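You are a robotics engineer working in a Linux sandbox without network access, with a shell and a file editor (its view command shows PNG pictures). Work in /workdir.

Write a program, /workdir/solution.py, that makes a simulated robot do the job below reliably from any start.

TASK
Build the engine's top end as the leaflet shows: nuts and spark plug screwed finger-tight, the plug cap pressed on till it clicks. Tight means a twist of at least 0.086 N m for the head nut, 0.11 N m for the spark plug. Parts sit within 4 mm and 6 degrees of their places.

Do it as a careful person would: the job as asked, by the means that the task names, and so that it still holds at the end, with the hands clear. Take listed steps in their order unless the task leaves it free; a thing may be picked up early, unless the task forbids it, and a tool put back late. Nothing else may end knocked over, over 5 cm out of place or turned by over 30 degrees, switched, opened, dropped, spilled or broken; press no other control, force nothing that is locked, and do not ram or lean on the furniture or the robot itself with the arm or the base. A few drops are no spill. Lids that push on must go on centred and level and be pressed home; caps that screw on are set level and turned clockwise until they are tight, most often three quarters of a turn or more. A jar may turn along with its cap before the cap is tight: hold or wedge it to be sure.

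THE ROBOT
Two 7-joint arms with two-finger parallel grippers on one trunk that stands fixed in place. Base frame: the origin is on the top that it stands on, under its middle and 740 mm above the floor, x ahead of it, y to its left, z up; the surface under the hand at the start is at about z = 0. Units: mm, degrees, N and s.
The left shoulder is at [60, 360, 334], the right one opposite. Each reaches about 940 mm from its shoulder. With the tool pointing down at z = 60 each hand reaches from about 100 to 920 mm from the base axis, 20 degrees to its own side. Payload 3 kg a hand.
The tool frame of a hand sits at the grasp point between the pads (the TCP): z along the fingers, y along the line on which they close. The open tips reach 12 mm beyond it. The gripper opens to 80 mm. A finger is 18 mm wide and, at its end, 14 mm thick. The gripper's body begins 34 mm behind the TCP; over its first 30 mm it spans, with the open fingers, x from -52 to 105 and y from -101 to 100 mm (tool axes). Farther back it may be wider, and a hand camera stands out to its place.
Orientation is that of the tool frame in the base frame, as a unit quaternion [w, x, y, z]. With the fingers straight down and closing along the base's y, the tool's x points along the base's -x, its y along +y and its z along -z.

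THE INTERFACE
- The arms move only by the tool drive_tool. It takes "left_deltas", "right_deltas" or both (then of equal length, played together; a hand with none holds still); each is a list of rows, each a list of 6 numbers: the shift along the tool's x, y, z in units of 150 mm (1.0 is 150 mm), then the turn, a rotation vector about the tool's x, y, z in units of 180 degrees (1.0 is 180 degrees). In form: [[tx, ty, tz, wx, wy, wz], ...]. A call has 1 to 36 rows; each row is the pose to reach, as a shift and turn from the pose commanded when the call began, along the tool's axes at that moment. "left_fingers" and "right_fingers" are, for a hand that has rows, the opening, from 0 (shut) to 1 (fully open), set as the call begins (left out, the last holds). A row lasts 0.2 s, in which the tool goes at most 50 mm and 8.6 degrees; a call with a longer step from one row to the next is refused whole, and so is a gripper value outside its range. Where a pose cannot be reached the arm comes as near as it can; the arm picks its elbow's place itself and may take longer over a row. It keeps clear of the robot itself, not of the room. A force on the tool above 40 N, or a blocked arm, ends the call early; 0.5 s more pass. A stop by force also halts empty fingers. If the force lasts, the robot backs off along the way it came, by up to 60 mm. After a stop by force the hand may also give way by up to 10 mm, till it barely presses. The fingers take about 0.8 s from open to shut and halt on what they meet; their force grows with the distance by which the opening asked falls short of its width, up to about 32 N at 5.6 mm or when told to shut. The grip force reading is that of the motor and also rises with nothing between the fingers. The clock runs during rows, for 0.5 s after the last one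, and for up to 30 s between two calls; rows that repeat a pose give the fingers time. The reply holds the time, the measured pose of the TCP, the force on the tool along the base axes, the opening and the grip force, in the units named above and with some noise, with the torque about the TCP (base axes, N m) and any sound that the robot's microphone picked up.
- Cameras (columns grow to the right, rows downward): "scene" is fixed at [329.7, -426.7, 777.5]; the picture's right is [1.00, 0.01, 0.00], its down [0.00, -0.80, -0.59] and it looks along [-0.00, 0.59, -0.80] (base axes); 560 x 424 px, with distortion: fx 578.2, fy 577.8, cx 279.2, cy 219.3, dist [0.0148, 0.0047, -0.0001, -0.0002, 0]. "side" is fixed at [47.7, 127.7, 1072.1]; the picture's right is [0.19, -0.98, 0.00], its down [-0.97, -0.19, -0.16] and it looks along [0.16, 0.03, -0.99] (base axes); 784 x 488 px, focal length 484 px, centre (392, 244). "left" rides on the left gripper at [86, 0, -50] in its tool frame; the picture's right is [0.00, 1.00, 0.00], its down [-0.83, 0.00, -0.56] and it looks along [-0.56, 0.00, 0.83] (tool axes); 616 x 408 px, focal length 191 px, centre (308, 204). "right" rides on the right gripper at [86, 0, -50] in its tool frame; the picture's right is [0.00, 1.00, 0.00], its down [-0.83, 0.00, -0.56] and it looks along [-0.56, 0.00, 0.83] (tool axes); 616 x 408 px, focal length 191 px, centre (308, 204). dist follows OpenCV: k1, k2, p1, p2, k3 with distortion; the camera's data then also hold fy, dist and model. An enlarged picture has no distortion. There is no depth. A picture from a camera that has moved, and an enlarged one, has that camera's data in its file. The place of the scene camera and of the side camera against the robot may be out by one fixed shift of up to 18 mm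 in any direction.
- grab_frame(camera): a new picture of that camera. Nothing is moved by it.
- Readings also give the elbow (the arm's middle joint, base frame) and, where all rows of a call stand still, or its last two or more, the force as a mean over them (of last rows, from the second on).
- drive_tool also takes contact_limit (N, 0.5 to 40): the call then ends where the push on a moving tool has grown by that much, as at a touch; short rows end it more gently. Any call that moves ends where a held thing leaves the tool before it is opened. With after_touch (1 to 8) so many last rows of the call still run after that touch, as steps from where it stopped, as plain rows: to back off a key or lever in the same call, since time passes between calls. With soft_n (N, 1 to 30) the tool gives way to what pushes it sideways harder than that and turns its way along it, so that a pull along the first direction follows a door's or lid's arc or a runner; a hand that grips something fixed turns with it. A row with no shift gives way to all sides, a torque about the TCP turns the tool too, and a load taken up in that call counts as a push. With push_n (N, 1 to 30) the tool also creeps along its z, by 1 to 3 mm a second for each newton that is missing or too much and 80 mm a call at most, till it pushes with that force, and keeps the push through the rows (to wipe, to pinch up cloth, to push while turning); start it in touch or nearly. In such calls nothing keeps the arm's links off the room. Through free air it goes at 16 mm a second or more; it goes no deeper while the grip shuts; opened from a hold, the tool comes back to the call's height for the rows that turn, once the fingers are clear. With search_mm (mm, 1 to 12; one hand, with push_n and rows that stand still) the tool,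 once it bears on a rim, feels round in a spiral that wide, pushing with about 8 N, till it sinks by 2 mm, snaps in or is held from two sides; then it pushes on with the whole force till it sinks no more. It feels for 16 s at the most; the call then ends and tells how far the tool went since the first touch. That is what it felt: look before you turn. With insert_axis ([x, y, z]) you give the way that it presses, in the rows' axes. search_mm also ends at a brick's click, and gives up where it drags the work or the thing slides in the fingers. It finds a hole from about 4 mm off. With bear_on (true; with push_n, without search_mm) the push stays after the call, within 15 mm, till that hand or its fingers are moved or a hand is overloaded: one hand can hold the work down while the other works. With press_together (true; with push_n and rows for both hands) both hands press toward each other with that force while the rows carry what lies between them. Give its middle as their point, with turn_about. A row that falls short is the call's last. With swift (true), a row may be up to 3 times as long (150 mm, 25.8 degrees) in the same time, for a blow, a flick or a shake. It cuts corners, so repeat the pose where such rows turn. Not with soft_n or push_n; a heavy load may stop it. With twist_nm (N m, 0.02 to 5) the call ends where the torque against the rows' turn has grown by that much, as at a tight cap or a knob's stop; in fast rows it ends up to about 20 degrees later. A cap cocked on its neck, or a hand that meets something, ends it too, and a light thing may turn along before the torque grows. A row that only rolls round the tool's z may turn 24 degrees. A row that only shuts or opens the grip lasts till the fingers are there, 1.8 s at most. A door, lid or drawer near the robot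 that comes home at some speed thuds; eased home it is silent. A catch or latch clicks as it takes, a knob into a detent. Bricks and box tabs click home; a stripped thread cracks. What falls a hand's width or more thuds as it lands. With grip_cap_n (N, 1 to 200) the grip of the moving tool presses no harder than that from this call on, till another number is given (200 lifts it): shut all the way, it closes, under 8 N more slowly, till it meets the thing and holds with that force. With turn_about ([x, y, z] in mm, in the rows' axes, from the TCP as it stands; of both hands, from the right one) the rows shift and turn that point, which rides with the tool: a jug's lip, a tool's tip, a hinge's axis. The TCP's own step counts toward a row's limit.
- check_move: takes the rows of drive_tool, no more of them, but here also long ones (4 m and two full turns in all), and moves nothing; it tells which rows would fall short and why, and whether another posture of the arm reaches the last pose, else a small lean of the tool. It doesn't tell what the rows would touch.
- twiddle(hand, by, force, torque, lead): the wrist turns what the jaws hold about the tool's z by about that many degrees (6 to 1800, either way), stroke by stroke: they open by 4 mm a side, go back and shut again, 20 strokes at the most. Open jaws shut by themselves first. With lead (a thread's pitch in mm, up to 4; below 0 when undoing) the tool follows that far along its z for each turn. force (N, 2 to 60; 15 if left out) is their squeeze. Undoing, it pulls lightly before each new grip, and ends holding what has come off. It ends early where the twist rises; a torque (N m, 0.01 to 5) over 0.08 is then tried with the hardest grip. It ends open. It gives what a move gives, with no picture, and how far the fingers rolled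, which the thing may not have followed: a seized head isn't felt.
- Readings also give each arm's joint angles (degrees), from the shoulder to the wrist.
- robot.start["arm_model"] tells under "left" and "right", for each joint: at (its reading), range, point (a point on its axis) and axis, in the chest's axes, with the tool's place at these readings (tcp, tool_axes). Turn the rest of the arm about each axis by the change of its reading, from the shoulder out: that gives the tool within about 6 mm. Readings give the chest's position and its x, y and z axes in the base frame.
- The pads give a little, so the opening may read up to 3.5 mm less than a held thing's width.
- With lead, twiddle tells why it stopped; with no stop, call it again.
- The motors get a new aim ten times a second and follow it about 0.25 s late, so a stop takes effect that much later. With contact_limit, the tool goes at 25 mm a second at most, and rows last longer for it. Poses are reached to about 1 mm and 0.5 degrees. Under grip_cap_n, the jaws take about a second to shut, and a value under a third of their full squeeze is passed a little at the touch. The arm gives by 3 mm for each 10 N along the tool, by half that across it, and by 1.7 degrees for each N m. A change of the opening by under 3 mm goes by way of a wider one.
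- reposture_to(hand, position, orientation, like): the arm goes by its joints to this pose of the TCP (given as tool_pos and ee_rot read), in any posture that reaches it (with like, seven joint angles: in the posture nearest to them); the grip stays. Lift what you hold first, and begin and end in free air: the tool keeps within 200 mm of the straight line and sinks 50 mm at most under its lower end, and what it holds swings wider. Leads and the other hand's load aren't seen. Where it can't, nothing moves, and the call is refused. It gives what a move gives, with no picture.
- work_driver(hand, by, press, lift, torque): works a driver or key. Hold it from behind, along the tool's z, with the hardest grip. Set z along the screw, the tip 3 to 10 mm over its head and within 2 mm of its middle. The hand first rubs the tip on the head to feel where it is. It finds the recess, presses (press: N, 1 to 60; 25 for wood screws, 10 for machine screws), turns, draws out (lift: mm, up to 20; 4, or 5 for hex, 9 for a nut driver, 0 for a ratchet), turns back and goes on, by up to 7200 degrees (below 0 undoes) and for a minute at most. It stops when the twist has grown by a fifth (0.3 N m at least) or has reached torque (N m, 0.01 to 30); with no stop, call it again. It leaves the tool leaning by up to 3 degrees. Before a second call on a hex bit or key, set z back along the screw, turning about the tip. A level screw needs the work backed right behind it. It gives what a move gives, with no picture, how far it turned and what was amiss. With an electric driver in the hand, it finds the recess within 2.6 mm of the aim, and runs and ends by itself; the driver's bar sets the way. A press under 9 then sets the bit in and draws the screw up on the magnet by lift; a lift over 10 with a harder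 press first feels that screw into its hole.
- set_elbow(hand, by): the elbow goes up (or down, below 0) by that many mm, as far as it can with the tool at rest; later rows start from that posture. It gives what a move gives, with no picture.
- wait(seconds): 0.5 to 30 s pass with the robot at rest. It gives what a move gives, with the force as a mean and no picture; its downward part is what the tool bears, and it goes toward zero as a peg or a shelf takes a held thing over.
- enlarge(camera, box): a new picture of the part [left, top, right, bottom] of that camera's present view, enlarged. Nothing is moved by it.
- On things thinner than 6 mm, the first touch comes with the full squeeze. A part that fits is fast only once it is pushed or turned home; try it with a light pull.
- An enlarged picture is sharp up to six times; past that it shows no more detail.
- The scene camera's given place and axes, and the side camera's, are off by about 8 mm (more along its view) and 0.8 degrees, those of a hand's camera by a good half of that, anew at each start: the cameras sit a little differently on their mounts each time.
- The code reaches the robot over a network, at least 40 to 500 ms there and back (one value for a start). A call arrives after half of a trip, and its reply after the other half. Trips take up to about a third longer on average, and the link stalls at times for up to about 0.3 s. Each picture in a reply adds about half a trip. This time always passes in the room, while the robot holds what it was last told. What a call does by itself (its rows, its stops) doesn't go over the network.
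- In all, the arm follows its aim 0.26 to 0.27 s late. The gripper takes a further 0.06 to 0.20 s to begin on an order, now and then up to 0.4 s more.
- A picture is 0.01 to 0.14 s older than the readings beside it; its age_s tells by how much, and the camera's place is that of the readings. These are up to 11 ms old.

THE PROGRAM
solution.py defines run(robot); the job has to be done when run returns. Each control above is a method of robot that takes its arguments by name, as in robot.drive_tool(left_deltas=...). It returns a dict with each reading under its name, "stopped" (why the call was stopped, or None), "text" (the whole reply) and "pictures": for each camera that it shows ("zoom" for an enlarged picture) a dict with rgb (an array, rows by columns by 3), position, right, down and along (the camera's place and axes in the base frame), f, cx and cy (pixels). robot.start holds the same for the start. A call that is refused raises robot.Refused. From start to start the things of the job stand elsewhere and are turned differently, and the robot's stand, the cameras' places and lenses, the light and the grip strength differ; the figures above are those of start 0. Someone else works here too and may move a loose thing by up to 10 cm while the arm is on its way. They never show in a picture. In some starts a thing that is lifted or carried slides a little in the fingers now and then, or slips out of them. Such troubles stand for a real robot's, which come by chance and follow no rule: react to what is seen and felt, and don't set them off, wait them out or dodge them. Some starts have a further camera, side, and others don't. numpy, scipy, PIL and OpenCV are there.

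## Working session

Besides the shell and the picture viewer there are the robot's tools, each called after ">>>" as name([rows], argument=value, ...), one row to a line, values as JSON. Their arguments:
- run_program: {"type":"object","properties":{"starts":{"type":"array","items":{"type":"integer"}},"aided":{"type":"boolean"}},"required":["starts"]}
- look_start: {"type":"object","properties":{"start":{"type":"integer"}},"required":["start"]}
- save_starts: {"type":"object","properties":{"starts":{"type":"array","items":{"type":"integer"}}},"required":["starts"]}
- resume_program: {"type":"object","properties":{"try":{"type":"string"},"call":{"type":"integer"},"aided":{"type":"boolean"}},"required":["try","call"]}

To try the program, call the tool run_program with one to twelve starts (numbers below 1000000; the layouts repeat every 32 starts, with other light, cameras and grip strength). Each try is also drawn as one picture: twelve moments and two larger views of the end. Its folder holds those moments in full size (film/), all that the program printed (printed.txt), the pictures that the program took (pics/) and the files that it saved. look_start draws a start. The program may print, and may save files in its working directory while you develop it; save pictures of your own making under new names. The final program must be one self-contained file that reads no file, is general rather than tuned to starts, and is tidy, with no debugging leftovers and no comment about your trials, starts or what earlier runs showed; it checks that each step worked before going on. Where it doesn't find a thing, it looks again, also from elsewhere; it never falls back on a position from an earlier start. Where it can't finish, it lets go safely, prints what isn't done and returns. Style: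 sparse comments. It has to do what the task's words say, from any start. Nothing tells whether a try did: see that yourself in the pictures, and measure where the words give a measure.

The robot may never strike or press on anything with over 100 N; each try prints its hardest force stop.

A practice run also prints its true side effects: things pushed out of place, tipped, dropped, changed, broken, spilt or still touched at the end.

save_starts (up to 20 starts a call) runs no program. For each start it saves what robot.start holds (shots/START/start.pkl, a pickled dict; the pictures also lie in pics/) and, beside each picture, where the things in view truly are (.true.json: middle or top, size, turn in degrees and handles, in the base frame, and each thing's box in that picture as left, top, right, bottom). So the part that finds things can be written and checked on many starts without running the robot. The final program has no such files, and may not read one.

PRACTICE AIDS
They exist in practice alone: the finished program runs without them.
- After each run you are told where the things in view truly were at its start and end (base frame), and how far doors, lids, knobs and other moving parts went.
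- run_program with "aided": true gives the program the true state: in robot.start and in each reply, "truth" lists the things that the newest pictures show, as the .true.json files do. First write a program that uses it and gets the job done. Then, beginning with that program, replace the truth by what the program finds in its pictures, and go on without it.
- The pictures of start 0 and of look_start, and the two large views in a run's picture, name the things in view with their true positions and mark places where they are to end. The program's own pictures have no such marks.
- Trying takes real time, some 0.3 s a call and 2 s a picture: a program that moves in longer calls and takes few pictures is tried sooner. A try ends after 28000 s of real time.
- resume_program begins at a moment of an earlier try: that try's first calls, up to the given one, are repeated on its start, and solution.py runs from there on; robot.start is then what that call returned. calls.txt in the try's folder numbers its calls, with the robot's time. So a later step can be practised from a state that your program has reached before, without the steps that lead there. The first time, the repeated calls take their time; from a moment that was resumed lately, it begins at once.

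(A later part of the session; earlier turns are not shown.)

```bash
cd /workdir; cat src/70_* src/75_*
```

```text
SAFE_Z = 300.0
PICTURE = vec(616, 408)
FOCAL = 190.7


def hand_pose(p, yaw=0.0, lean=0.0):
    """The tool pointing down, with its camera on the side away from `yaw`; `lean` turns the camera to look down."""
    return Pose(p, turn(Z, yaw) @ turn(Y, lean) @ DOWN)


def view_pose(target, azimuth, elevation, distance, lean):
    """The tool's pose that puts its camera at this bearing from a target."""
    eye = target + distance * (turn(Z, azimuth) @ turn(Y, -elevation) @ X)
    R = hand_pose((0, 0, 0), azimuth + 180, lean).R
    return Pose(eye - R @ LENS.p, R)


class Cell:
    """The robot, and what it knows of the bench."""

    def __init__(self, robot):
        self.robot, self.state = robot, dict(robot.start)
        self.arms = [Arm(self, side) for side in ("left", "right")]
        self.arms[0].other, self.arms[1].other = self.arms[::-1]
        self.fixed = {"trunk": TRUNK, "bench": [Solid((-3000, 3000), (-3000, 3000), (-100, 0))]}
        self.things = []
        self.engine = None
        self.ready = []
        self.wanted = [name for name in KINDS for _ in range({"dowel": 2, "nut": 4}.get(name, 1))]

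    def call(self, control, **arguments):
        try:
            reply = getattr(self.robot, control)(**arguments)
        except self.robot.Refused as refusal:
            raise Failed(f"{control} was refused: {refusal}") from None
        self.state.update(reply)
        return reply

    def solids(self, skip=()):
        return ([s for name, group in self.fixed.items() if name not in skip for s in group]
                + [s for thing in self.things if thing not in skip for s in thing.solids()])

    def furnish(self, engine, doubt=0.0):
        """Sets out the fixed things of the work place round the engine stand."""
        self.engine = engine
        far = 2000
        self.fixed.update({name: [s.within(engine) for s in group] for name, group in {
            "engine": CASE, "holder": [HOLDER], "rack": RACK,
            "walls": [Solid((-far, far), (410 - doubt, far), (0, far)), Solid((405 - doubt, far), (-far, far), (0, far))],
            "next job": [Solid((-130, 130), (-600, -420), (0, 32)), Solid((-130, 400), (-far, -580), (0, 260)),
                         Solid((165, 400), (-far, -450), (0, 265))]}.items()})

    def picture(self, camera, box=None, tiles=1):
        """A camera's picture, or a part of it enlarged and put together from tiles."""
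        if box is None:
            return self.call("grab_frame", camera=camera)["pictures"][camera]
        xs, ys = np.linspace(box[:2], box[2:], tiles + 1).T.tolist()
        parts = [[self.call("enlarge", camera=camera, box=[xs[i], ys[j], xs[i + 1], ys[j + 1]])["pictures"]["zoom"]
                  for i in range(tiles)] for j in range(tiles)]
        return dict(parts[0][0], rgb=np.vstack([np.hstack([part["rgb"] for part in row]) for row in parts]))

    def look(self, arm, target=None, size=None, tiles=1):
        """A view from a hand's camera; with a target, enlarged to show `size` mm round it."""
        box = None
        if target is not None:
            seen = (arm.pose @ LENS @ arm.mount).local(target)
            half = PICTURE / 2 / np.clip(PICTURE[1] * seen[2] ** 2 / (FOCAL * size * norm(seen)), 1.01, 6)
            middle = np.clip(PICTURE / 2 + FOCAL * seen[:2] / seen[2], half, PICTURE - half)
            box = np.r_[middle - half, middle + half]
        robot = [s.within(a.pose) for a in self.arms for s in HAND[:2] + fingers(a.opening)]
        robot += arm.base + arm.links()[:-5] + arm.other.base + arm.other.links() + [s.within(arm.other.pose) for s in HAND[2:]]
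        return View(self.picture(arm.side, box, tiles), arm.mount).behind(robot)

    def screened(self, view, skip=()):
        return view.behind(self.solids(("bench", "walls", "unseen", "holder", *skip)))

    def in_sight(self, eye, points, extra=(), skip=()):
        bodies = [block(s) for s in self.solids(("bench", "walls", "unseen", *skip)) + list(extra)]
        return 1 - np.any([b.hides(points, eye) for b in bodies], 0).mean()

    def make_way(self, arm, postures):
        """Takes the other arm to rest if it stands near any of these postures."""
        other = arm.other
        mine = np.vstack([arm.chain.balls(postures).reshape(-1, 3)] + [p.at(HAND_HULL[::4]) for p in arm.chain.tool(postures)])
        radii = np.r_[np.tile(arm.chain.radii, len(postures)), np.zeros(len(postures) * len(HAND_HULL[::4]))]

        def room(q):
            theirs = np.vstack([other.chain.balls(q)[0], other.chain.tool(q)[0].at(HAND_HULL[::4])])
            sizes = np.r_[other.chain.radii, np.full(len(HAND_HULL[::4]), 25)]
            return (norm(mine[:, None] - theirs, axis=-1) - radii[:, None] - sizes).min()

        if room(other.q) > 60:
            return
        rests = np.array([(a, b, 0, c, 0, 180 - c - b, a) for a in range(-100, 101, 20) for b, c in ((-50, 145), (-45, 100), (-50, 50), (-10, 110))])
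        rests = rests[other.link_gap(rests) > 20]
        rests = rests[other.hand_gap(other.chain.tool(rests), HAND_HULL) > 30]
        best = max([other.q, *rests], key=lambda q: min(room(q), 100) - 0.08 * norm(q - other.q))
        if norm(best - other.q) > 3:
            self.rise(other)
            other.travel(best)

    def rise(self, arm):
        """Lifts the hand straight up, as far toward a safe height as it is free to go."""
        shell = np.vstack([HAND_HULL, arm.load])
        now = arm.pose
        links, hand = min(8, arm.link_gap(arm.q[None])[0] - 2), min(4, arm.hand_gap([now], shell)[0] - 1)
        for height in np.arange(SAFE_Z - now.p[2], 10, -45):
            poses = [now + Z * h for h in np.arange(height, 0, -20)]
            path = arm.follow(arm.q, [now, poses[0]])
            if path is not None and arm.link_gap(path[1:]).min() > links and arm.hand_gap(poses, shell).min() > hand:
                arm.move(poses[0], 40)
                return

    def plan(self, arm, poses, load=np.zeros((0, 3))):
        """How to come to the first pose from above, so as to go on straight through the others: (cost, posture) or None."""
        shell = np.vstack([HAND_HULL, load])
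        first = poses[0]
        for height in [*np.arange(SAFE_Z - first.p[2], 10, -45), 0]:
            above = [first + Z * h for h in np.arange(height, 0, -20)]
            if above and arm.hand_gap(above, shell, with_other=False).min() < 6:
                continue
            found = arm.posture(above[:1] + poses, with_other=False)
            if found:
                return found[1] + 0.1 * (SAFE_Z - first.p[2] - height), found[0]
            if arm.posture(poses, with_other=False) is None:
                return None
        return None

    def go(self, arm, poses):
        """Brings the hand to the first of some poses that it is then to pass."""
        path = arm.follow(arm.q, [arm.pose] + poses) if norm(arm.pose.p - poses[0].p) < 130 else None
        if path is not None and norm(rotvec(arm.pose.R.T @ poses[0].R)) < 100:
            between = [arm.pose.toward(poses[0], k) for k in np.linspace(0.1, 0.9, 9)]
            shell = np.vstack([HAND_SKIN, finger_skin(arm.opening, 10), arm.load])
            if arm.link_gap(path, False).min() > 14 and arm.hand_gap(between, shell, with_other=False).min() > 6:
                self.make_way(arm, path[::2])
                return arm.reach(poses[0])
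        plan = self.plan(arm, poses, arm.load)
        if plan is None:
            raise Failed(f"the {arm.side} arm does not reach {poses[0].p.round()}")
        path = arm.follow(plan[1], arm.chain.tool(plan[1]) + poses)
        self.rise(arm)
        self.make_way(arm, np.vstack([np.linspace(arm.q, plan[1], 6), plan[1] if path is None else path[::2]]))
        arm.travel(plan[1])
        arm.reach(poses[0], 35)

    def go_look(self, arm, target, bearings, skip=()):
        """Goes to the best of some (azimuth, elevation, distance, cost) from which a target is in sight, if there is one."""
        choices = []
        shell = np.vstack([HAND_HULL, finger_skin(arm.opening, 30)])
        around = target + 9 * np.vstack([np.eye(3), -np.eye(3)[:2]])
        for azimuth, elevation, distance, cost in sorted(bearings, key=lambda b: b[3]):
            if len(choices) > 24:
                break
            for lean in (0, 15, 30):
                pose = view_pose(target, azimuth, elevation, distance, lean)
                off = elevation - 55.8 - lean
                if abs(off + 3) > 33 or arm.hand_gap([pose], shell, with_other=False)[0] < 25:
                    continue
                found = arm.posture([pose], with_other=False, need=20)
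                if found:
                    choices.append((found[1] + cost + 0.7 * abs(off), len(choices), pose))
        for _, _, pose in sorted(choices):
            if self.in_sight((pose @ LENS).p, around, arm.base + arm.other.base, skip) > 0.7:
                self.go(arm, [pose])
                return True
        return False


BENCH = (-310, 250), (-440, 400)
SURE, LIKELY = 0.75, 0.55
LOOKOUTS = [[(-100, 170), (-100, -200), (70, 170), (70, -200)], [(-200, -20), (140, 0), (-40, 300), (-40, -330)],
            [(-230, 270), (150, 300), (-230, -330), (150, -330)]]


def find_engine(cell):
    """The crankcase's rough pose, from whichever camera shows it."""
    rests = [upright((0, 0, 0), yaw) for yaw in range(0, 360, 10)]
    cameras = [c for c in ("scene", "left", "side", "right") if c in cell.robot.start["pictures"]]
    for arm in [None] + cell.arms:
        if arm:
            cell.go(arm, [hand_pose((330, 0.7 * arm.shoulder[1], 480), 0, 20)])
        for camera in [arm.side, "scene"] if arm else cameras:
            wide, found = View(cell.picture(camera)), [(0, None)]
            for pose in sweep(ENGINE, wide, rests, grid((100, 650), (-700, 800), 8), 8, 3):
                middle, size = pose.at((0, -25, 90)), vec(*wide.rgb.shape[1::-1])
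                half = size / 2 * np.clip(290 * wide.scale(middle) / size[1], 1 / 6, 0.9)
                centre = np.clip(wide.project(middle), half, size - half)
                view = View(cell.picture(camera, np.r_[centre - half, centre + half]))
                pose = nudged(pose, adjust(ENGINE, [view], lambda x, _: nudged(pose, x), (10, 10, 10, 1, 1, 5), (4, 2, 1, 0.7)))
                found.append((match(ENGINE, [view], [pose], 0.7)[0] * view.shows(pose.at(ENGINE.points)).mean(), pose))
            score, pose = max(found, key=lambda f: f[0])
            if score > 0.4:
                return upright(pose.p * vec(1, 1, 0), pose.yaw)
    raise Failed("the crankcase was not found")


def calibrate(cell, arm):
    """Finds how a camera truly sits on its hand, and the engine's exact pose, from views all round it."""
    engine, views, target = cell.engine, [], cell.engine.at((0, -25, 100))
    near = np.degrees(np.arctan2(*(arm.shoulder - target)[1::-1]))
    for azimuth, elevation in ((near - 75, 55), (near - 30, 88), (near, 50), (near + 75, 55), (near + 140, 70)):
        if cell.go_look(arm, target, [(azimuth + d, elevation + e, r, 2 * abs(d) + 2 * abs(e) + abs(r - 280) / 2)
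                                      for d in (0, -20, 20, -40, 40) for e in (0, -15, 15) for r in (280, 360)], ("engine",)):
            views.append(cell.look(arm, target, 240))
    if len(views) < 3:
        return False

    def place(x, view):
        return view.pose @ (view.given @ nudged(Pose(), x[:6])).inv @ nudged(engine, np.r_[x[6:9], 0, 0, x[9]])

    def misses(x):
        return np.concatenate([x / spread] + [(v.project(place(x, v).at(corners)) - uv).ravel() / 8 for v, uv in zip(views, seen)])

    spread = vec(6, 6, 8, 0.7, 0.7, 0.7, 25, 25, 0.7, 2)
    corners = square(25, 55, 0, y=-30)
    corners = np.vstack([corners, corners * 0.5 + 200 * Z])
    seen = [view.project((engine + register(view, ENGINE, engine, 55)[0]).at(corners)) for view in views]
    x = least_squares(misses, np.zeros(10), loss="soft_l1").x
    x = adjust(ENGINE, views, place, spread, (2.5, 1.5, 0.8, 0.4, 0.25, 0.25), x)
    arm.mount = nudged(Pose(), x[:6])
    arm.engine = nudged(engine, np.r_[x[6:9], 0, 0, x[9]])
    return sum(match(ENGINE, [v], [place(x, v)], 0.3)[0] > 0.35 for v in views) >= 3


def prepare(cell):
    """Finds the engine and makes the hands' cameras ready."""
    cell.fixed["unseen"] = [Solid((0, 2000), (-2000, 2000), (0, 280))]
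    engine = find_engine(cell)
    cell.furnish(engine, 35)
    cell.fixed["unseen"] = [Solid(*BENCH, (0, 75), 0, engine),
                            Solid((-340, 340), (0, 300), (0, 310), 0, engine @ upright((90, 0, 0), -90) @ SHEET)]
    for arm in sorted(cell.arms, key=lambda a: norm(a.shoulder - engine.p)):
        for _ in range(2 if norm((arm.shoulder - engine.p)[:2]) < 850 else 0):
            if calibrate(cell, arm):
                cell.ready.append(arm)
                cell.furnish(cell.ready[0].engine)
                break
    if not cell.ready:
        raise Failed("the crankcase could not be measured")


class Finder:
    """Finds the parts in the hands' pictures and keeps the cell's list of things up to date."""

    def __init__(self, cell):
        self.cell, self.rng = cell, np.random.default_rng(0)

    def spots(self, kind, area):
        """The free places in an area of the engine's frame where a part could lie, at the height of what bears it."""
        flat = grid(*area, kind.grain)
        spots = [flat]
        for shelf, height in SHELVES[:3 + kind.name.endswith("gasket")]:
            spots.append(flat[shelf.distance(flat + Z) < 0] + height * Z)
        spots = self.cell.engine.at(np.vstack(spots))
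        solids = self.cell.solids(("bench", "unseen", "holder")) + [s.grown(-8) for a in self.cell.arms for s in a.base[1:]]
        return spots[gap(solids, (spots + Z * min(kind.top / 2, 5))[:, None], most=5) > 0.5]

    def score(self, kind, views, pose, known=False):
        """How surely a part shows at a pose, from 0 to about 1; each view may be out by a little."""
        total, count = 0.0, 0.3
        for view in views:
            points, _, weights = view.edges(kind.shape, pose)
            shown = weights.sum() / kind.shape.seen_from(pose.local(view.pose.p))[2].sum()
            if shown > 0.25:
                shift, fit = register(view, kind.shape, pose, doubt=0.8)
                likely = known or kind.looks(lambda spots: sample(view.rgb, view.project((pose + shift).at(spots))) + 3.0, points)
                total, count = total + shown * fit * (1 if likely else 0.4), count + shown
        return total / count / kind.usual

    def fit(self, kind, views, pose, coarse=2.0, fine=0.8):
        """The pose near this one that fits the views best."""
        level = pose.tilt < 1
        spin = 8 if kind.period or not level else 0.02
        for width in (coarse, fine):
            pivot, start = pose.at(kind.middle), pose
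            spread = (3, 3, 0.2, 0.02, 0.02, spin) if level else (3, 3, 0.5, 3, 3, spin)
            x = adjust(kind.shape, views, lambda x, _: nudged(start, x, pivot), spread, (width, width / 2))
            pose = nudged(start, x, pivot)
        if kind.period < 360:
            return pose
        return max((pose, pose @ upright((0, 0, 0), 180)), key=lambda p: sum(
            (match(kind.shape, [v], [p], 0.8)[0] - 0.15) * v.edges(kind.shape, p)[2].sum() for v in views))

    def candidates(self, kind, views, rests, area):
        """Likely places of a kind of part in an area, as (score, thing)."""
        spots, found = self.spots(kind, area), []
        views = [self.cell.screened(view) for view in views]
        for view in views:
            for pose in sweep(kind.shape, view, rests, spots, kind.grain, self.missing(kind) + 2):
                if all(norm(pose.at(kind.middle) - thing.middle) > 2 * kind.grain + 3 or score < SURE for score, thing in found):
                    pose = self.fit(kind, views, pose, kind.grain)
                    found.append((self.score(kind, views, pose), Thing(kind, pose)))
            if sum(score > 0.9 for score, _ in found) >= self.missing(kind):
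                break
        return found

    def missing(self, kind):
        return self.cell.wanted.count(kind.name) - sum(thing.kind is kind for thing in self.cell.things)

    def accept(self, found, least):
        for score, thing in sorted(found, key=lambda f: -f[0]):
            core = thing.pose.at(thing.kind.middle + 0.5 * (thing.kind.skin - thing.kind.middle))
            apart = gap([s for other in self.cell.things for s in other.solids()], core) > 0
            if score > least and apart and self.missing(thing.kind) > 0:
                thing.score = score
                self.cell.things.append(thing)

    def detect(self, views, area, least):
        """Adds the missing parts that these views show: large ones first, standing ones before fallen ones."""
        doubtful = []
        for rests, large in ((Kind.standing, True), (Kind.standing, False), (Kind.fallen, False), (Kind.fallen, True)):
            kinds = [k for k in KINDS.values() if self.missing(k) > 0 and (k.size > 80) == large]
            doubtful += [f for k in kinds for f in self.candidates(k, views, rests(k), area)]
            self.accept(doubtful, SURE if rests is Kind.standing else least)

    def find_leaflet(self, views):
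        rests = [self.cell.engine.R @ turn(Z, yaw) for yaw in np.arange(-112, -67, 1.5)]
        spots = self.cell.engine.at(grid((90, 280), (-190, 190), 5))
        views = [self.cell.screened(view) for view in views]
        poses = [Pose(p, R) for p in spots[::7] for R in rests[::2]]
        best = poses[len(poses) // 2 + len(rests) // 4]
        pose = poses[match(LEAFLET, views, [best] + poses, 6)[1:].argmax()]
        pose = nudged(pose, adjust(LEAFLET, views, lambda x, _: nudged(pose, x), (15, 15, 0.5, 0.3, 0.3, 3), (8, 4, 2, 1)))
        self.cell.fixed["leaflet"] = [Solid((-220, 220), (-3, 160), (-20, 308), 0, pose @ SHEET)]
        return match(LEAFLET, views, [pose], 1)[0]

    def overlook(self, target, size, distance, tiles=1):
        """A view of a place from above, as a list that is empty if no hand gets there."""
        bearings = [(a, e, distance + d, 4 * (90 - e) + abs(d) + self.rng.uniform(0, 60))
                    for a in range(0, 360, 30) for e in (90, 80, 65) for d in (0, 50, -50)]
        for arm in sorted(self.cell.ready, key=lambda a: norm(a.shoulder - target)):
            if self.cell.go_look(arm, target, bearings, self.cell.things + ["engine", *KINDS]):
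                return [self.cell.look(arm, target, size, tiles)]
        return []

    def survey(self, kinds=KINDS.values(), rounds=2):
        """Looks over the whole bench, and again from elsewhere while one of these kinds is missing."""
        for lookouts in LOOKOUTS[:rounds]:
            views = [view for x, y in lookouts for view in self.overlook(self.cell.engine.at((x, y, 0)), 520, 430, 2)]
            if "leaflet" not in self.cell.fixed:
                log("leaflet", self.find_leaflet(views))
            self.detect(views, BENCH, LIKELY)
            self.cell.fixed.pop("unseen", None)
            if not any(self.missing(kind) for kind in kinds):
                break

    def search(self, kind, around=None, views=()):
        """Looks for a missing part: first round a place, then everywhere."""
        count = self.missing(kind)
        if around is not None:
            area = self.cell.engine.local(around)[:2, None] + (-135, 135)
            self.accept(self.candidates(kind, views, kind.standing(), area), SURE)
            for least in (SURE, LIKELY):
                if self.missing(kind) == count:
                    self.detect(self.overlook(around * vec(1, 1, 0), 300, 300, 2), area, least)
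        if self.missing(kind) == count:
            self.survey([kind], len(LOOKOUTS))

    def confirm(self, thing, views, reach=0.0):
        """Corrects a thing's pose from close views, and tells whether it is there."""
        kind, views = thing.kind, [self.cell.screened(view, (thing,)) for view in views]
        poses = [thing.pose]
        if reach:
            spots = thing.pose.p + grid((-reach, reach), (-reach, reach), kind.grain / 2)
            poses += sweep(kind.shape, views[0], [Pose((0, 0, 0), thing.pose.R)], spots, kind.grain / 2)
        poses = [self.fit(kind, views, pose, kind.grain / 2 if reach else 0.8, 0.3) for pose in poses]
        scores = [self.score(kind, views, pose, True) for pose in poses]
        log("confirm", kind.name, np.array(scores), poses[np.argmax(scores)].p - thing.pose.p)
        note(views[-1], kind.name, poses[np.argmax(scores)])
        if max(scores) > LIKELY:
            thing.pose = poses[np.argmax(scores)]
        return max(scores) > LIKELY
```

```bash
cd /workdir; cat src/80_* src/90_*
```

```text
HOVER = 70.0


class Grip:
    """A way to hold a thing: the tool's pose in the thing's frame, and the width between the fingers."""

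    def __init__(self, pose, width, lean, opening):
        self.pose, self.width, self.lean, self.opening = pose, width, lean, opening


class Planner:
    """Chooses the arm and the grip with which a thing is taken and put elsewhere."""

    def __init__(self, cell):
        self.cell = cell
        self.barred = []

    def allowed(self, arm, tool):
        return not any(arm is other and norm(tool.p - pose.p) < 25 and norm(rotvec(tool.R.T @ pose.R)) < 25 for other, pose in self.barred)

    def grips(self, thing, lean):
        """The grips of this lean, either way, that leave the hand room, each with a penalty, best first."""
        kind, found = thing.kind, []
        room = self.cell.solids((thing, "bench")) + [s for arm in self.cell.arms for s in arm.base]
        room = [s for s in room if s.distance(thing.middle) < 300]
        for hold in kind.holds:
            for yaw, signed in itertools.product(hold.yaws, {lean, -lean}):
                tool = thing.pose @ hand_pose(hold.point, yaw, signed) @ Pose((0, 0, -hold.back))
                slant = np.degrees(np.arccos(np.clip(-tool.R[2, 2], -1, 1)))
                if slant > 82 or abs(tool.R[2, 1]) > 0.1 + 0.4 * (lean == 0):
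                    continue
                for opening in (min(80, hold.width + 14), hold.width + 7):
                    tips = finger_skin(opening)
                    tool += Z * max(0, 1.5 - tool.at(tips)[:, 2].min())
                    hull = tool.at(HAND_HULL)
                    if hull[:, 2].min() < 4 or gap(room, hull, most=5) < 2 or gap(HAND, tool.local(thing.pose.at(kind.skin))) < 1:
                        break
                    way = [tool + Z * h for h in (0, 15, 40, HOVER)]
                    clear = min(gap(room, np.array([p.at(tips) for p in way]), most=20).min() + 1,
                                gap(room, np.array([p.at(HAND_SKIN) for p in way]), most=20).min())
                    if clear > 2:
                        penalty = hold.penalty + 1.5 * lean + slant + 300 / clear - 15 + 30 * (opening < hold.width + 10)
                        found.append((penalty, Grip(thing.pose.inv @ tool, hold.width, signed, opening)))
                        break
        return sorted(found, key=lambda f: f[0])

    def placing(self, arm, thing, grip, goals, memo):
        """The best of some goals, each a thing's poses from first to last, for a grip: (cost, goal) or None."""
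        best = None
        shell = np.vstack([HAND_SKIN, finger_skin(min(80, grip.width + 8))])
        for penalty, goal in goals:
            if best and penalty + 60 > best[0]:
                break
            tools = [p @ grip.pose for p in goal]
            key = (arm.side, *(tools[-1].p / 3).round(), *(tools[-1].R * 8).round().ravel())
            if key not in memo:
                way = [tools[0].toward(tools[-1], k) for k in (0, 0.5, 0.8, 1)]
                clear = arm.hand_gap(way, shell, (thing,), False).min()
                plan = clear > 0.5 and self.cell.plan(arm, tools, grip.pose.local(thing.kind.skin))
                memo[key] = plan and plan[0] + 4 * max(0, 10 - clear)
            if memo[key] and (best is None or memo[key] + penalty < best[0]):
                best = memo[key] + penalty, goal
        return best

    def choose(self, thing, goals, most_lean=180):
        """The best (arm, grip, goal) for taking a thing to one of some goals, or None."""
        options, memo = [], {}
        for lean in range(0, most_lean + 1, 10):
            for penalty, grip in self.grips(thing, lean):
                if options and (penalty > min(o[1] for o in options) + 25 or len(options) > 15):
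                    break
                tool = thing.pose @ grip.pose
                way = [tool + Z * HOVER, tool]
                for arm in self.cell.ready:
                    taking = self.allowed(arm, tool) and self.cell.plan(arm, way)
                    placing = taking and self.placing(arm, thing, grip, goals, memo)
                    if placing:
                        options.append((penalty + taking[0] + placing[0], penalty, arm, grip, placing[1]))
            if options and min(o[1] for o in options) < 3.5 * lean + 50:
                break
        return min(options, key=lambda o: o[0])[2:] if options else None


class Seat:
    """Where a part goes on the engine, with the heights of its foot as it enters, as the hand stops, and at rest."""

    def __init__(self, name, place, yaws, entry, stop, rest, push=2.5, pitch=0.0, torque=0.0):
        self.kind, self.place, self.yaws = KINDS[name], place, yaws
        self.entry, self.stop, self.rest = entry, stop, rest
        self.push, self.pitch, self.torque = push, pitch, torque
        self.clicks = name == "plug cap"
        self.slides = stop > rest and not pitch and not self.clicks

    def pose(self, height, yaw=None):
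        return upright((*self.place, height), self.yaws[0] if yaw is None else yaw)


ANY, SQUARE = range(0, 360, 30), range(0, 360, 90)
LEAFLET_STEPS = [
    Seat("reed valve", (0, POCKET_Y), (90, 270), POCKET_TOP, 54, 54),
    *[Seat("dowel", stud, ANY, STUD_TOP, 160, 93) for stud in STUDS[::2]],
    Seat("base gasket", (0, 0), SQUARE, STUD_TOP, 166, DECK, 2),
    Seat("barrel", (0, 0), (-90,), STUD_TOP, 101.5, 101.5, 6),
    Seat("head gasket", (0, 0), SQUARE, STUD_TOP, 172, 167.5, 2),
    Seat("head", (0, 0), (90, 270), STUD_TOP, 169, 169, 4),
    *[Seat("nut", stud, ANY, STUD_TOP, 199, 193, pitch=1.0, torque=0.11) for stud in STUDS],
    Seat("spark plug", (0, 0), ANY, 193, 186.6, 180.6, pitch=1.25, torque=0.14),
    Seat("plug cap", (0, 0), ANY, 253, 216.6, 215.6, 4)]
PECKS = sorted(0.7 * grid((-4, 5), (-1, 2), 1), key=lambda p: norm(p * (1, 2.2, 0)))
SIDE_STIFFNESS = 6.6


class Job:
    def __init__(self, robot):
        self.cell = Cell(robot)
        self.finder, self.planner = Finder(self.cell), Planner(self.cell)
        self.built = []

    def own(self, arm, pose):
        """A pose on the engine as this arm measured it."""
        return arm.engine @ self.cell.engine.inv @ pose

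    def goals(self, seat):
        return [(0, [self.cell.engine @ seat.pose(z, yaw) for z in (seat.entry + 8, seat.stop)]) for yaw in seat.yaws]

    def clearings(self, thing):
        """Goals that stand a thing on the emptiest places of the bench."""
        spots = self.cell.engine.at(grid((-200, 160), (-330, 330), 20))
        room = self.cell.solids(("bench", thing)) + [s for arm in self.cell.arms for s in arm.base]
        tall = [s for s in room if s.distance(s.pose.p * vec(1, 1, 0) + 90 * Z) < 25 or s.pose.p[2] > 90]
        clear = gap(room, spots[:, None] + 10 * Z, most=150) - thing.kind.size / 2
        cost = 3 * np.maximum(45 - clear, 0) + 150 - gap(tall, spots[:, None] + 70 * Z, most=150) + 0.05 * norm(spots - thing.middle, axis=1)
        cost[clear < 15] = np.inf
        goals = []
        while len(goals) < 48 and np.isfinite(cost.min()):
            spot, penalty = spots[cost.argmin()], cost.min()
            goals += [(penalty, [upright(spot + Z * h, yaw) for h in (40, 0)]) for yaw in ANY]
            cost[norm(spots - spot, axis=1) < 110] = np.inf
        return goals

    def hover(self, arm, tool, opening):
        """Brings the open hand over a grip; False, and the grip is not chosen again, if it does not get there."""
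        arm.grip(opening)
        try:
            self.cell.go(arm, [tool + Z * HOVER, tool])
            return True
        except Failed as trouble:
            log(trouble)
            self.planner.barred.append((arm, tool))
            return False

    def descend(self, arm, tool):
        arm.move(tool + Z * 40)
        arm.move(tool, 5, contact_limit=6)
        if norm(arm.pose.p - tool.p) < 3:
            arm.settle(tool, 0.5)
            return True
        log("blocked", arm.pose.p - tool.p, arm.force)
        self.planner.barred.append((arm, tool))
        arm.move(tool + Z * HOVER)
        return False

    def seize(self, arm, thing, grip):
        arm.grip(0)
        held = arm.pose.inv @ thing.pose
        log("gripped", arm.opening, arm.force, held.p)
        if abs(arm.opening - grip.width) > 4.5:
            arm.grip(grip.opening)
            arm.shift(Z * HOVER)
            raise Failed(f"the {thing.kind.name} was not gripped")
        arm.thing, arm.held, arm.width = thing, held + Y * (grip.pose.inv.p - held.p)[1], arm.opening

    def take(self, arm, thing, grip):
        """Picks a thing up. False if it turns out to lie otherwise than was planned for."""
        cell, kind, planned = self.cell, thing.kind, thing.pose
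        tool = planned @ grip.pose
        log("take", kind.name, arm.side, grip.lean, grip.pose.p, grip.opening, cell.engine.local(planned.p), planned.tilt)
        if not self.hover(arm, tool, grip.opening):
            return False
        views = []
        for close in (False, True):
            if close and not self.descend(arm, thing.pose @ grip.pose):
                return False
            views.append(cell.look(arm, thing.middle, 1.1 * kind.size + 20))
            there = self.finder.confirm(thing, views[::-1], 0 if close else 8)
            moved = norm(thing.pose.at(kind.skin) - planned.at(kind.skin), axis=1).max()
            if not there or moved > 4 + kind.size / 50:
                log("moved", there, moved)
                arm.move(tool + Z * HOVER)
                if not there:
                    cell.things.remove(thing)
                    self.finder.search(kind, thing.middle, [cell.look(arm)])
                return False
        arm.settle(thing.pose @ grip.pose, 0.4)
        log("before", (arm.pose.inv @ thing.pose).p)
        cell.things.remove(thing)
        self.seize(arm, thing, grip)
        arm.shift(Z * 45, 10)
        return True

    def measure(self, arm):
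        """Finds how the held thing sits in the fingers, and gives the view of it."""
        kind, tool, held = arm.thing.kind, arm.pose, arm.held
        whole = self.cell.look(arm, (tool @ held).p + Z * (kind.top / 2 - 8), kind.size + 40)
        view = self.cell.screened(whole)

        def place(x, _=None):
            return tool @ nudged(held, x, np.zeros(3))

        spin = 3 if kind.period else 0.05
        x = adjust(kind.shape, [view], place, (1, 2, 1, 2, 3, spin), (1.5, 0.8, 0.4, 0.25, 0.2))
        fit = match(kind.shape, [view], [place(x)], 0.3)[0] / kind.usual
        log("in hand", x, fit, arm.opening)
        arm.held = tool.inv @ place(x)
        note(view, kind.name, place(x))
        return whole

    def lower(self, arm, line, floor, push, free):
        """Lowers the held thing along the upright through a pose, giving way to the sides.

        It ends at the height `floor`, or where it bears with `push` more than the force `free`; gives the height reached.
        """
        careful = 5
        for _ in range(150):
            now, force = arm.pose @ arm.held, arm.force - free
            if force[2] > push or now.p[2] < floor + 0.3:
                break
            if norm(force[:2]) > 1.5:
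                line, careful = Pose(now.p + force / SIDE_STIFFNESS, line.R), max(careful, 2)
            down = 1.1 if careful > 0 else float(np.clip(now.p[2] - floor, 1.1, 2 - 3 * careful))
            miss = np.r_[(line.p - now.p)[:2], 0, rotvec(line.R @ now.R.T)]
            step = 0.8 * miss / max(1, norm(miss[:2])) - np.r_[0, 0, min(down, 10), 0, 0, 0]
            stopped = arm.move(nudged(arm.aim, step, now.p), 1.5, **{"contact_limit": push + 1} if down > 1.2 else {})["stopped"]
            careful = 3 if stopped or arm.force[2] - free[2] > 1.2 else careful - 1
            trace(arm, line, free, down, stopped)
        return (arm.pose @ arm.held).p[2]

    def insert(self, arm, seat, line, stop):
        """Feeds the held thing into its seat till its foot is at the height `stop`, feeling round where it catches."""
        bottom = arm.engine.p[2] + stop
        slack = min(2.5, (seat.entry - stop) / 2)
        across = turn(Z, arm.pose.yaw)
        free = arm.rest_force()
        caught, pecks, offset = np.inf, [], np.zeros(3)
        for attempt in range(40):
            foot = self.lower(arm, line + offset, bottom - (0 if seat.slides else 3), seat.push, free)
            log("lowered", attempt, foot - bottom, across.T @ offset, across.T @ ((arm.pose @ arm.held).p - line.p) * vec(1, 1, 0), arm.force - free)
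            if foot < bottom + slack:
                return
            if foot < caught - 2.5:
                line, caught, pecks = Pose((arm.pose @ arm.held).p, line.R) if caught < np.inf else line, foot, PECKS[1:]
            if not pecks:
                break
            last, offset, pecks = (arm.pose @ arm.held).p - line.p, across @ pecks[0], pecks[1:]
            arm.shift(5 * Z + (offset - last) * vec(1, 1, 0) * (caught > arm.engine.p[2] + seat.entry - 3))
            if attempt % 9 == 8:
                self.measure(arm)
        raise Failed(f"the {seat.kind.name} does not go in")

    def let_go(self, arm):
        thing, arm.thing = arm.thing, None
        thing.pose = arm.pose @ arm.held
        arm.grip(arm.opening + (8 if thing.kind.size < 80 else 14))
        return thing

    def set_down(self, arm, goal):
        self.cell.go(arm, [pose @ arm.held.inv for pose in goal])
        self.measure(arm)
        arm.move((goal[-1] + Z * 6) @ arm.held.inv, 10)
        foot = self.lower(arm, goal[-1], goal[-1].p[2] - 4, 2.5, arm.rest_force())
        log("set down", foot, arm.force)
        self.cell.things.append(self.let_go(arm))
        arm.shift(Z * HOVER)

    def fetch(self, seat):
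        """Gets a part for a seat into a hand, by way of a better place if need be: (arm, goal)."""
        for _ in range(8):
            things = [thing for thing in self.cell.things if thing.kind is seat.kind]
            if not things:
                self.finder.search(seat.kind)
                things = [thing for thing in self.cell.things if thing.kind is seat.kind]
            ways = [(t, True, 0 if seat.pitch else 45) for t in things] + [(t, True, 100) for t in things] + [(t, False, 100) for t in things]
            for thing, direct, lean in ways:
                choice = self.planner.choose(thing, self.goals(seat) if direct else self.clearings(thing), lean)
                if choice:
                    break
            else:
                raise Failed(f"no hand gets at the {seat.kind.name}" if things else f"the {seat.kind.name} was not found")
            arm, grip, goal = choice
            if self.take(arm, thing, grip):
                if direct:
                    return arm, goal
                self.set_down(arm, goal)
        raise Failed(f"the {seat.kind.name} could not be picked up")

    def host(self, arm, seat):
        """The shape that shows best where a seat is, its pose as this arm takes it, and its name."""
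        name = {"spark plug": "head", "plug cap": "spark plug", "nut": "head"}.get(seat.kind.name)
        for thing in self.built:
            if thing.kind.name == name:
                return thing.kind.shape, self.own(arm, thing.pose), name
        return ENGINE, arm.engine, "engine"

    def bring(self, seat):
        """Fetches a part and feeds it into its seat; gives the arm that holds it."""
        cell = self.cell
        arm, goal = self.fetch(seat)
        goal = [self.own(arm, pose) for pose in goal]
        cell.go(arm, [pose @ arm.held.inv for pose in goal])
        view = self.measure(arm)
        shape, pose, name = self.host(arm, seat)
        view = cell.screened(view, (name,)).behind([s.within(arm.pose @ arm.held) for s in seat.kind.solids])
        shift, fit = register(view, shape, pose, doubt=0.5)
        log("host", shift, fit, pose.p - arm.engine.p)
        note(view, {"engine": "ENGINE"}.get(name, name), pose + shift)
        sight = goal[0].p - view.pose.p
        line = goal[0] + shift - sight * shift[2] / sight[2]
        if name != "engine" and not any(seat.place):
            line += (pose.p - arm.engine.p) * vec(1, 1, 0)
        arm.move((line - 3 * Z) @ arm.held.inv)
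        self.insert(arm, seat, line, seat.stop)
        return arm

    def regrip(self, seat, thing):
        """Takes hold of a part that is on its seat but not home, and feeds it farther; gives the arm."""
        height = self.cell.engine.local(thing.pose.p)[2]
        stop = min(seat.stop, height - 3) if seat.slides else seat.stop
        way = [thing.pose + 3 * Z, thing.pose + min(0, stop - height) * Z]
        choice = self.planner.choose(thing, [(0, way)], 0 if seat.pitch else 80)
        if not choice:
            raise Failed(f"no hand gets at the {seat.kind.name} on its seat")
        arm, grip, _ = choice
        log("regrip", seat.kind.name, arm.side, grip.lean, grip.pose.p, height)
        thing = Thing(thing.kind, self.own(arm, thing.pose))
        if not (self.hover(arm, thing.pose @ grip.pose, grip.opening) and self.descend(arm, thing.pose @ grip.pose)):
            raise Failed(f"the hand did not get to the {seat.kind.name} on its seat")
        self.seize(arm, thing, grip)
        if height > seat.stop + 1 or seat.slides:
            arm.shift(4 * Z)
            self.insert(arm, seat, thing.pose, stop)
        return arm

    def screw(self, arm, seat):
        """Turns the held part down till it is tight; False if the hand does not point along it."""
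        if (arm.pose @ Pose(R=DOWN)).tilt > 4:
            return False
        foot, arm.thing = arm.held.p, None
        for _ in range(3):
            reply = self.cell.call("twiddle", hand=arm.side, by=1500, lead=seat.pitch, torque=seat.torque, force=15)
            arm.aim = arm.pose
            height = arm.engine.local(arm.pose.at(foot))[2]
            log("twiddle", reply["fingers rolled"], reply["stopped"], height, arm.engine.local(arm.pose.p), arm.force)
            if "twist" in (reply["stopped"] or ""):
                return True
            if height < seat.rest - 3:
                break
        raise Failed(f"the {seat.kind.name} does not come tight")

    def press(self, arm):
        for _ in range(14):
            reply = arm.shift(-1.5 * Z, hold=1)
            log("press", arm.force, arm.engine.local((arm.pose @ arm.held).p), reply.get("heard"))
            if reply.get("heard"):
                return True
            if arm.force[2] > 28:
                break
        raise Failed("the plug cap does not click")

    def withdraw(self, arm, seat):
        if arm.thing:
            self.let_go(arm)
        arm.shift(Z * (max(STUD_TOP, seat.rest + seat.kind.top) + 32 - arm.pose.p[2]))

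    def inspect(self, seat, yaws):
        """The part as it sits on its seat, or None if it is not there."""
        cell, kind = self.cell, seat.kind
        target = cell.engine @ seat.pose(seat.rest + kind.top)
        for arm in sorted(cell.ready, key=lambda a: norm(a.pose.p - target.p)):
            bearings = [(arm.pose.yaw + a, e, r, abs(a) / 2 + 3 * abs(e - 45) + r / 5)
                        for a in range(-180, 180, 20) for e in (45, 55, 65) for r in (200, 260)]
            if cell.go_look(arm, target.p, bearings, ("engine",) * int(kind.size > 60)):
                break
        else:
            raise Failed(f"the seat of the {kind.name} cannot be seen")
        whole = cell.look(arm, target.p + 10 * Z, kind.size + 80)
        shape, pose, name = self.host(arm, seat)
        shift = register(cell.screened(whole, (name,)), shape, pose, doubt=0.5)[0]
        view = cell.screened(whole, ("engine",)).behind([s.grown(-0.3).within(arm.engine) for s in CASE[1:4]])
        frame = arm.engine + shift
        heights = np.arange(seat.rest - 1, min(seat.entry + 2, seat.rest + 40))
        if kind.name == "dowel":
            poses = [frame @ seat.pose(h) for h in heights]
            scores = rim_scores(view, poses)
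        else:
            play = grid((-1, 1.1), (-1, 1.1), 0.5)
            sets = [[frame @ seat.pose(h, yaw + spin) + d for d in [0 * Z, *play] for spin in (0, -1.5, 1.5)] for h in heights for yaw in yaws]
            table = np.array([match(kind.shape, [view], poses, 0.5) for poses in sets]) / kind.usual
            poses, scores = [poses[k] for poses, k in zip(sets, table.argmax(1))], table.max(1)
        pose = poses[scores.argmax()]
        looks = kind.looks(lambda spots: sample(view.rgb, view.project(pose.at(spots))) + 3.0, kind.shape.points)
        log("inspect", kind.name, shift, frame.local(pose.p) - seat.pose(seat.rest).p, scores.max(), looks, scores.reshape(len(heights), -1).max(1)[:12])
        note(view, kind.name, pose)
        if scores.max() < 0.4 or "gasket" in kind.name and not looks:
            return None
        high = frame.local(pose.p)[2] - seat.rest
        if high < 3.5:
            pose -= high * Z
        if kind.period:
            pose = nudged(pose, adjust(kind.shape, [view], lambda x, _: nudged(pose, x), (1, 1, 0.02, 0.02, 0.02, 3), (1, 0.5, 0.25)))
            log("  sits", frame.local(pose.p) - seat.pose(seat.rest).p, wrap(pose.yaw - frame.yaw, 90))
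        return Thing(kind, cell.engine @ frame.inv @ pose)

    def recover(self, seat):
        """Frees the hands after a mishap; gives the place where a part was lost, if one was."""
        lost = None
        for arm in self.cell.arms:
            if arm.thing and arm.opening < 0.5 * arm.width:
                arm.thing, lost = None, arm.pose.p
                arm.grip(arm.width + 6)
            elif arm.thing:
                foot = arm.engine.local((arm.pose @ arm.held).p)
                if norm(foot[:2] - seat.place) < 6 and seat.rest - 5 < foot[2] < seat.entry - 3:
                    self.withdraw(arm, seat)
                    continue
                self.cell.rise(arm)
                choice = self.planner.placing(arm, arm.thing, Grip(arm.held.inv, arm.width, 0, 80), self.clearings(arm.thing), {})
                self.set_down(arm, choice[1] if choice else [arm.thing.pose + Z * h for h in (40, 0)])
        return lost

    def mount(self, seat):
        """Does one step of the leaflet, going on from wherever a mishap leaves the part."""
        cell, kind = self.cell, seat.kind
        thing, lost, fast = None, None, False
        for _ in range(6):
            try:
                arm = self.regrip(seat, thing) if thing else self.bring(seat)
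                fast = self.screw(arm, seat) if seat.pitch else self.press(arm) if seat.clicks else True
                self.withdraw(arm, seat)
                lost = arm.pose.p
            except Failed as trouble:
                print(trouble)
                log("TROUBLE", trouble)
                lost, fast = self.recover(seat), not (seat.pitch or seat.clicks)
            if self.finder.missing(kind) <= 0:
                continue
            thing = self.inspect(seat, (0, 15, 30, 45) if seat.pitch else seat.yaws[:1])
            if thing is None:
                self.finder.search(kind, lost)
            elif fast and cell.engine.local(thing.pose.p)[2] < seat.rest + 3:
                self.built.append(thing)
                cell.wanted.remove(kind.name)
                cell.fixed[kind.name] = cell.fixed.get(kind.name, []) + thing.solids()
                return
        raise Failed(f"the {kind.name} could not be fitted")

    def build(self):
        for seat in LEAFLET_STEPS[len(self.built):]:
            self.mount(seat)
```

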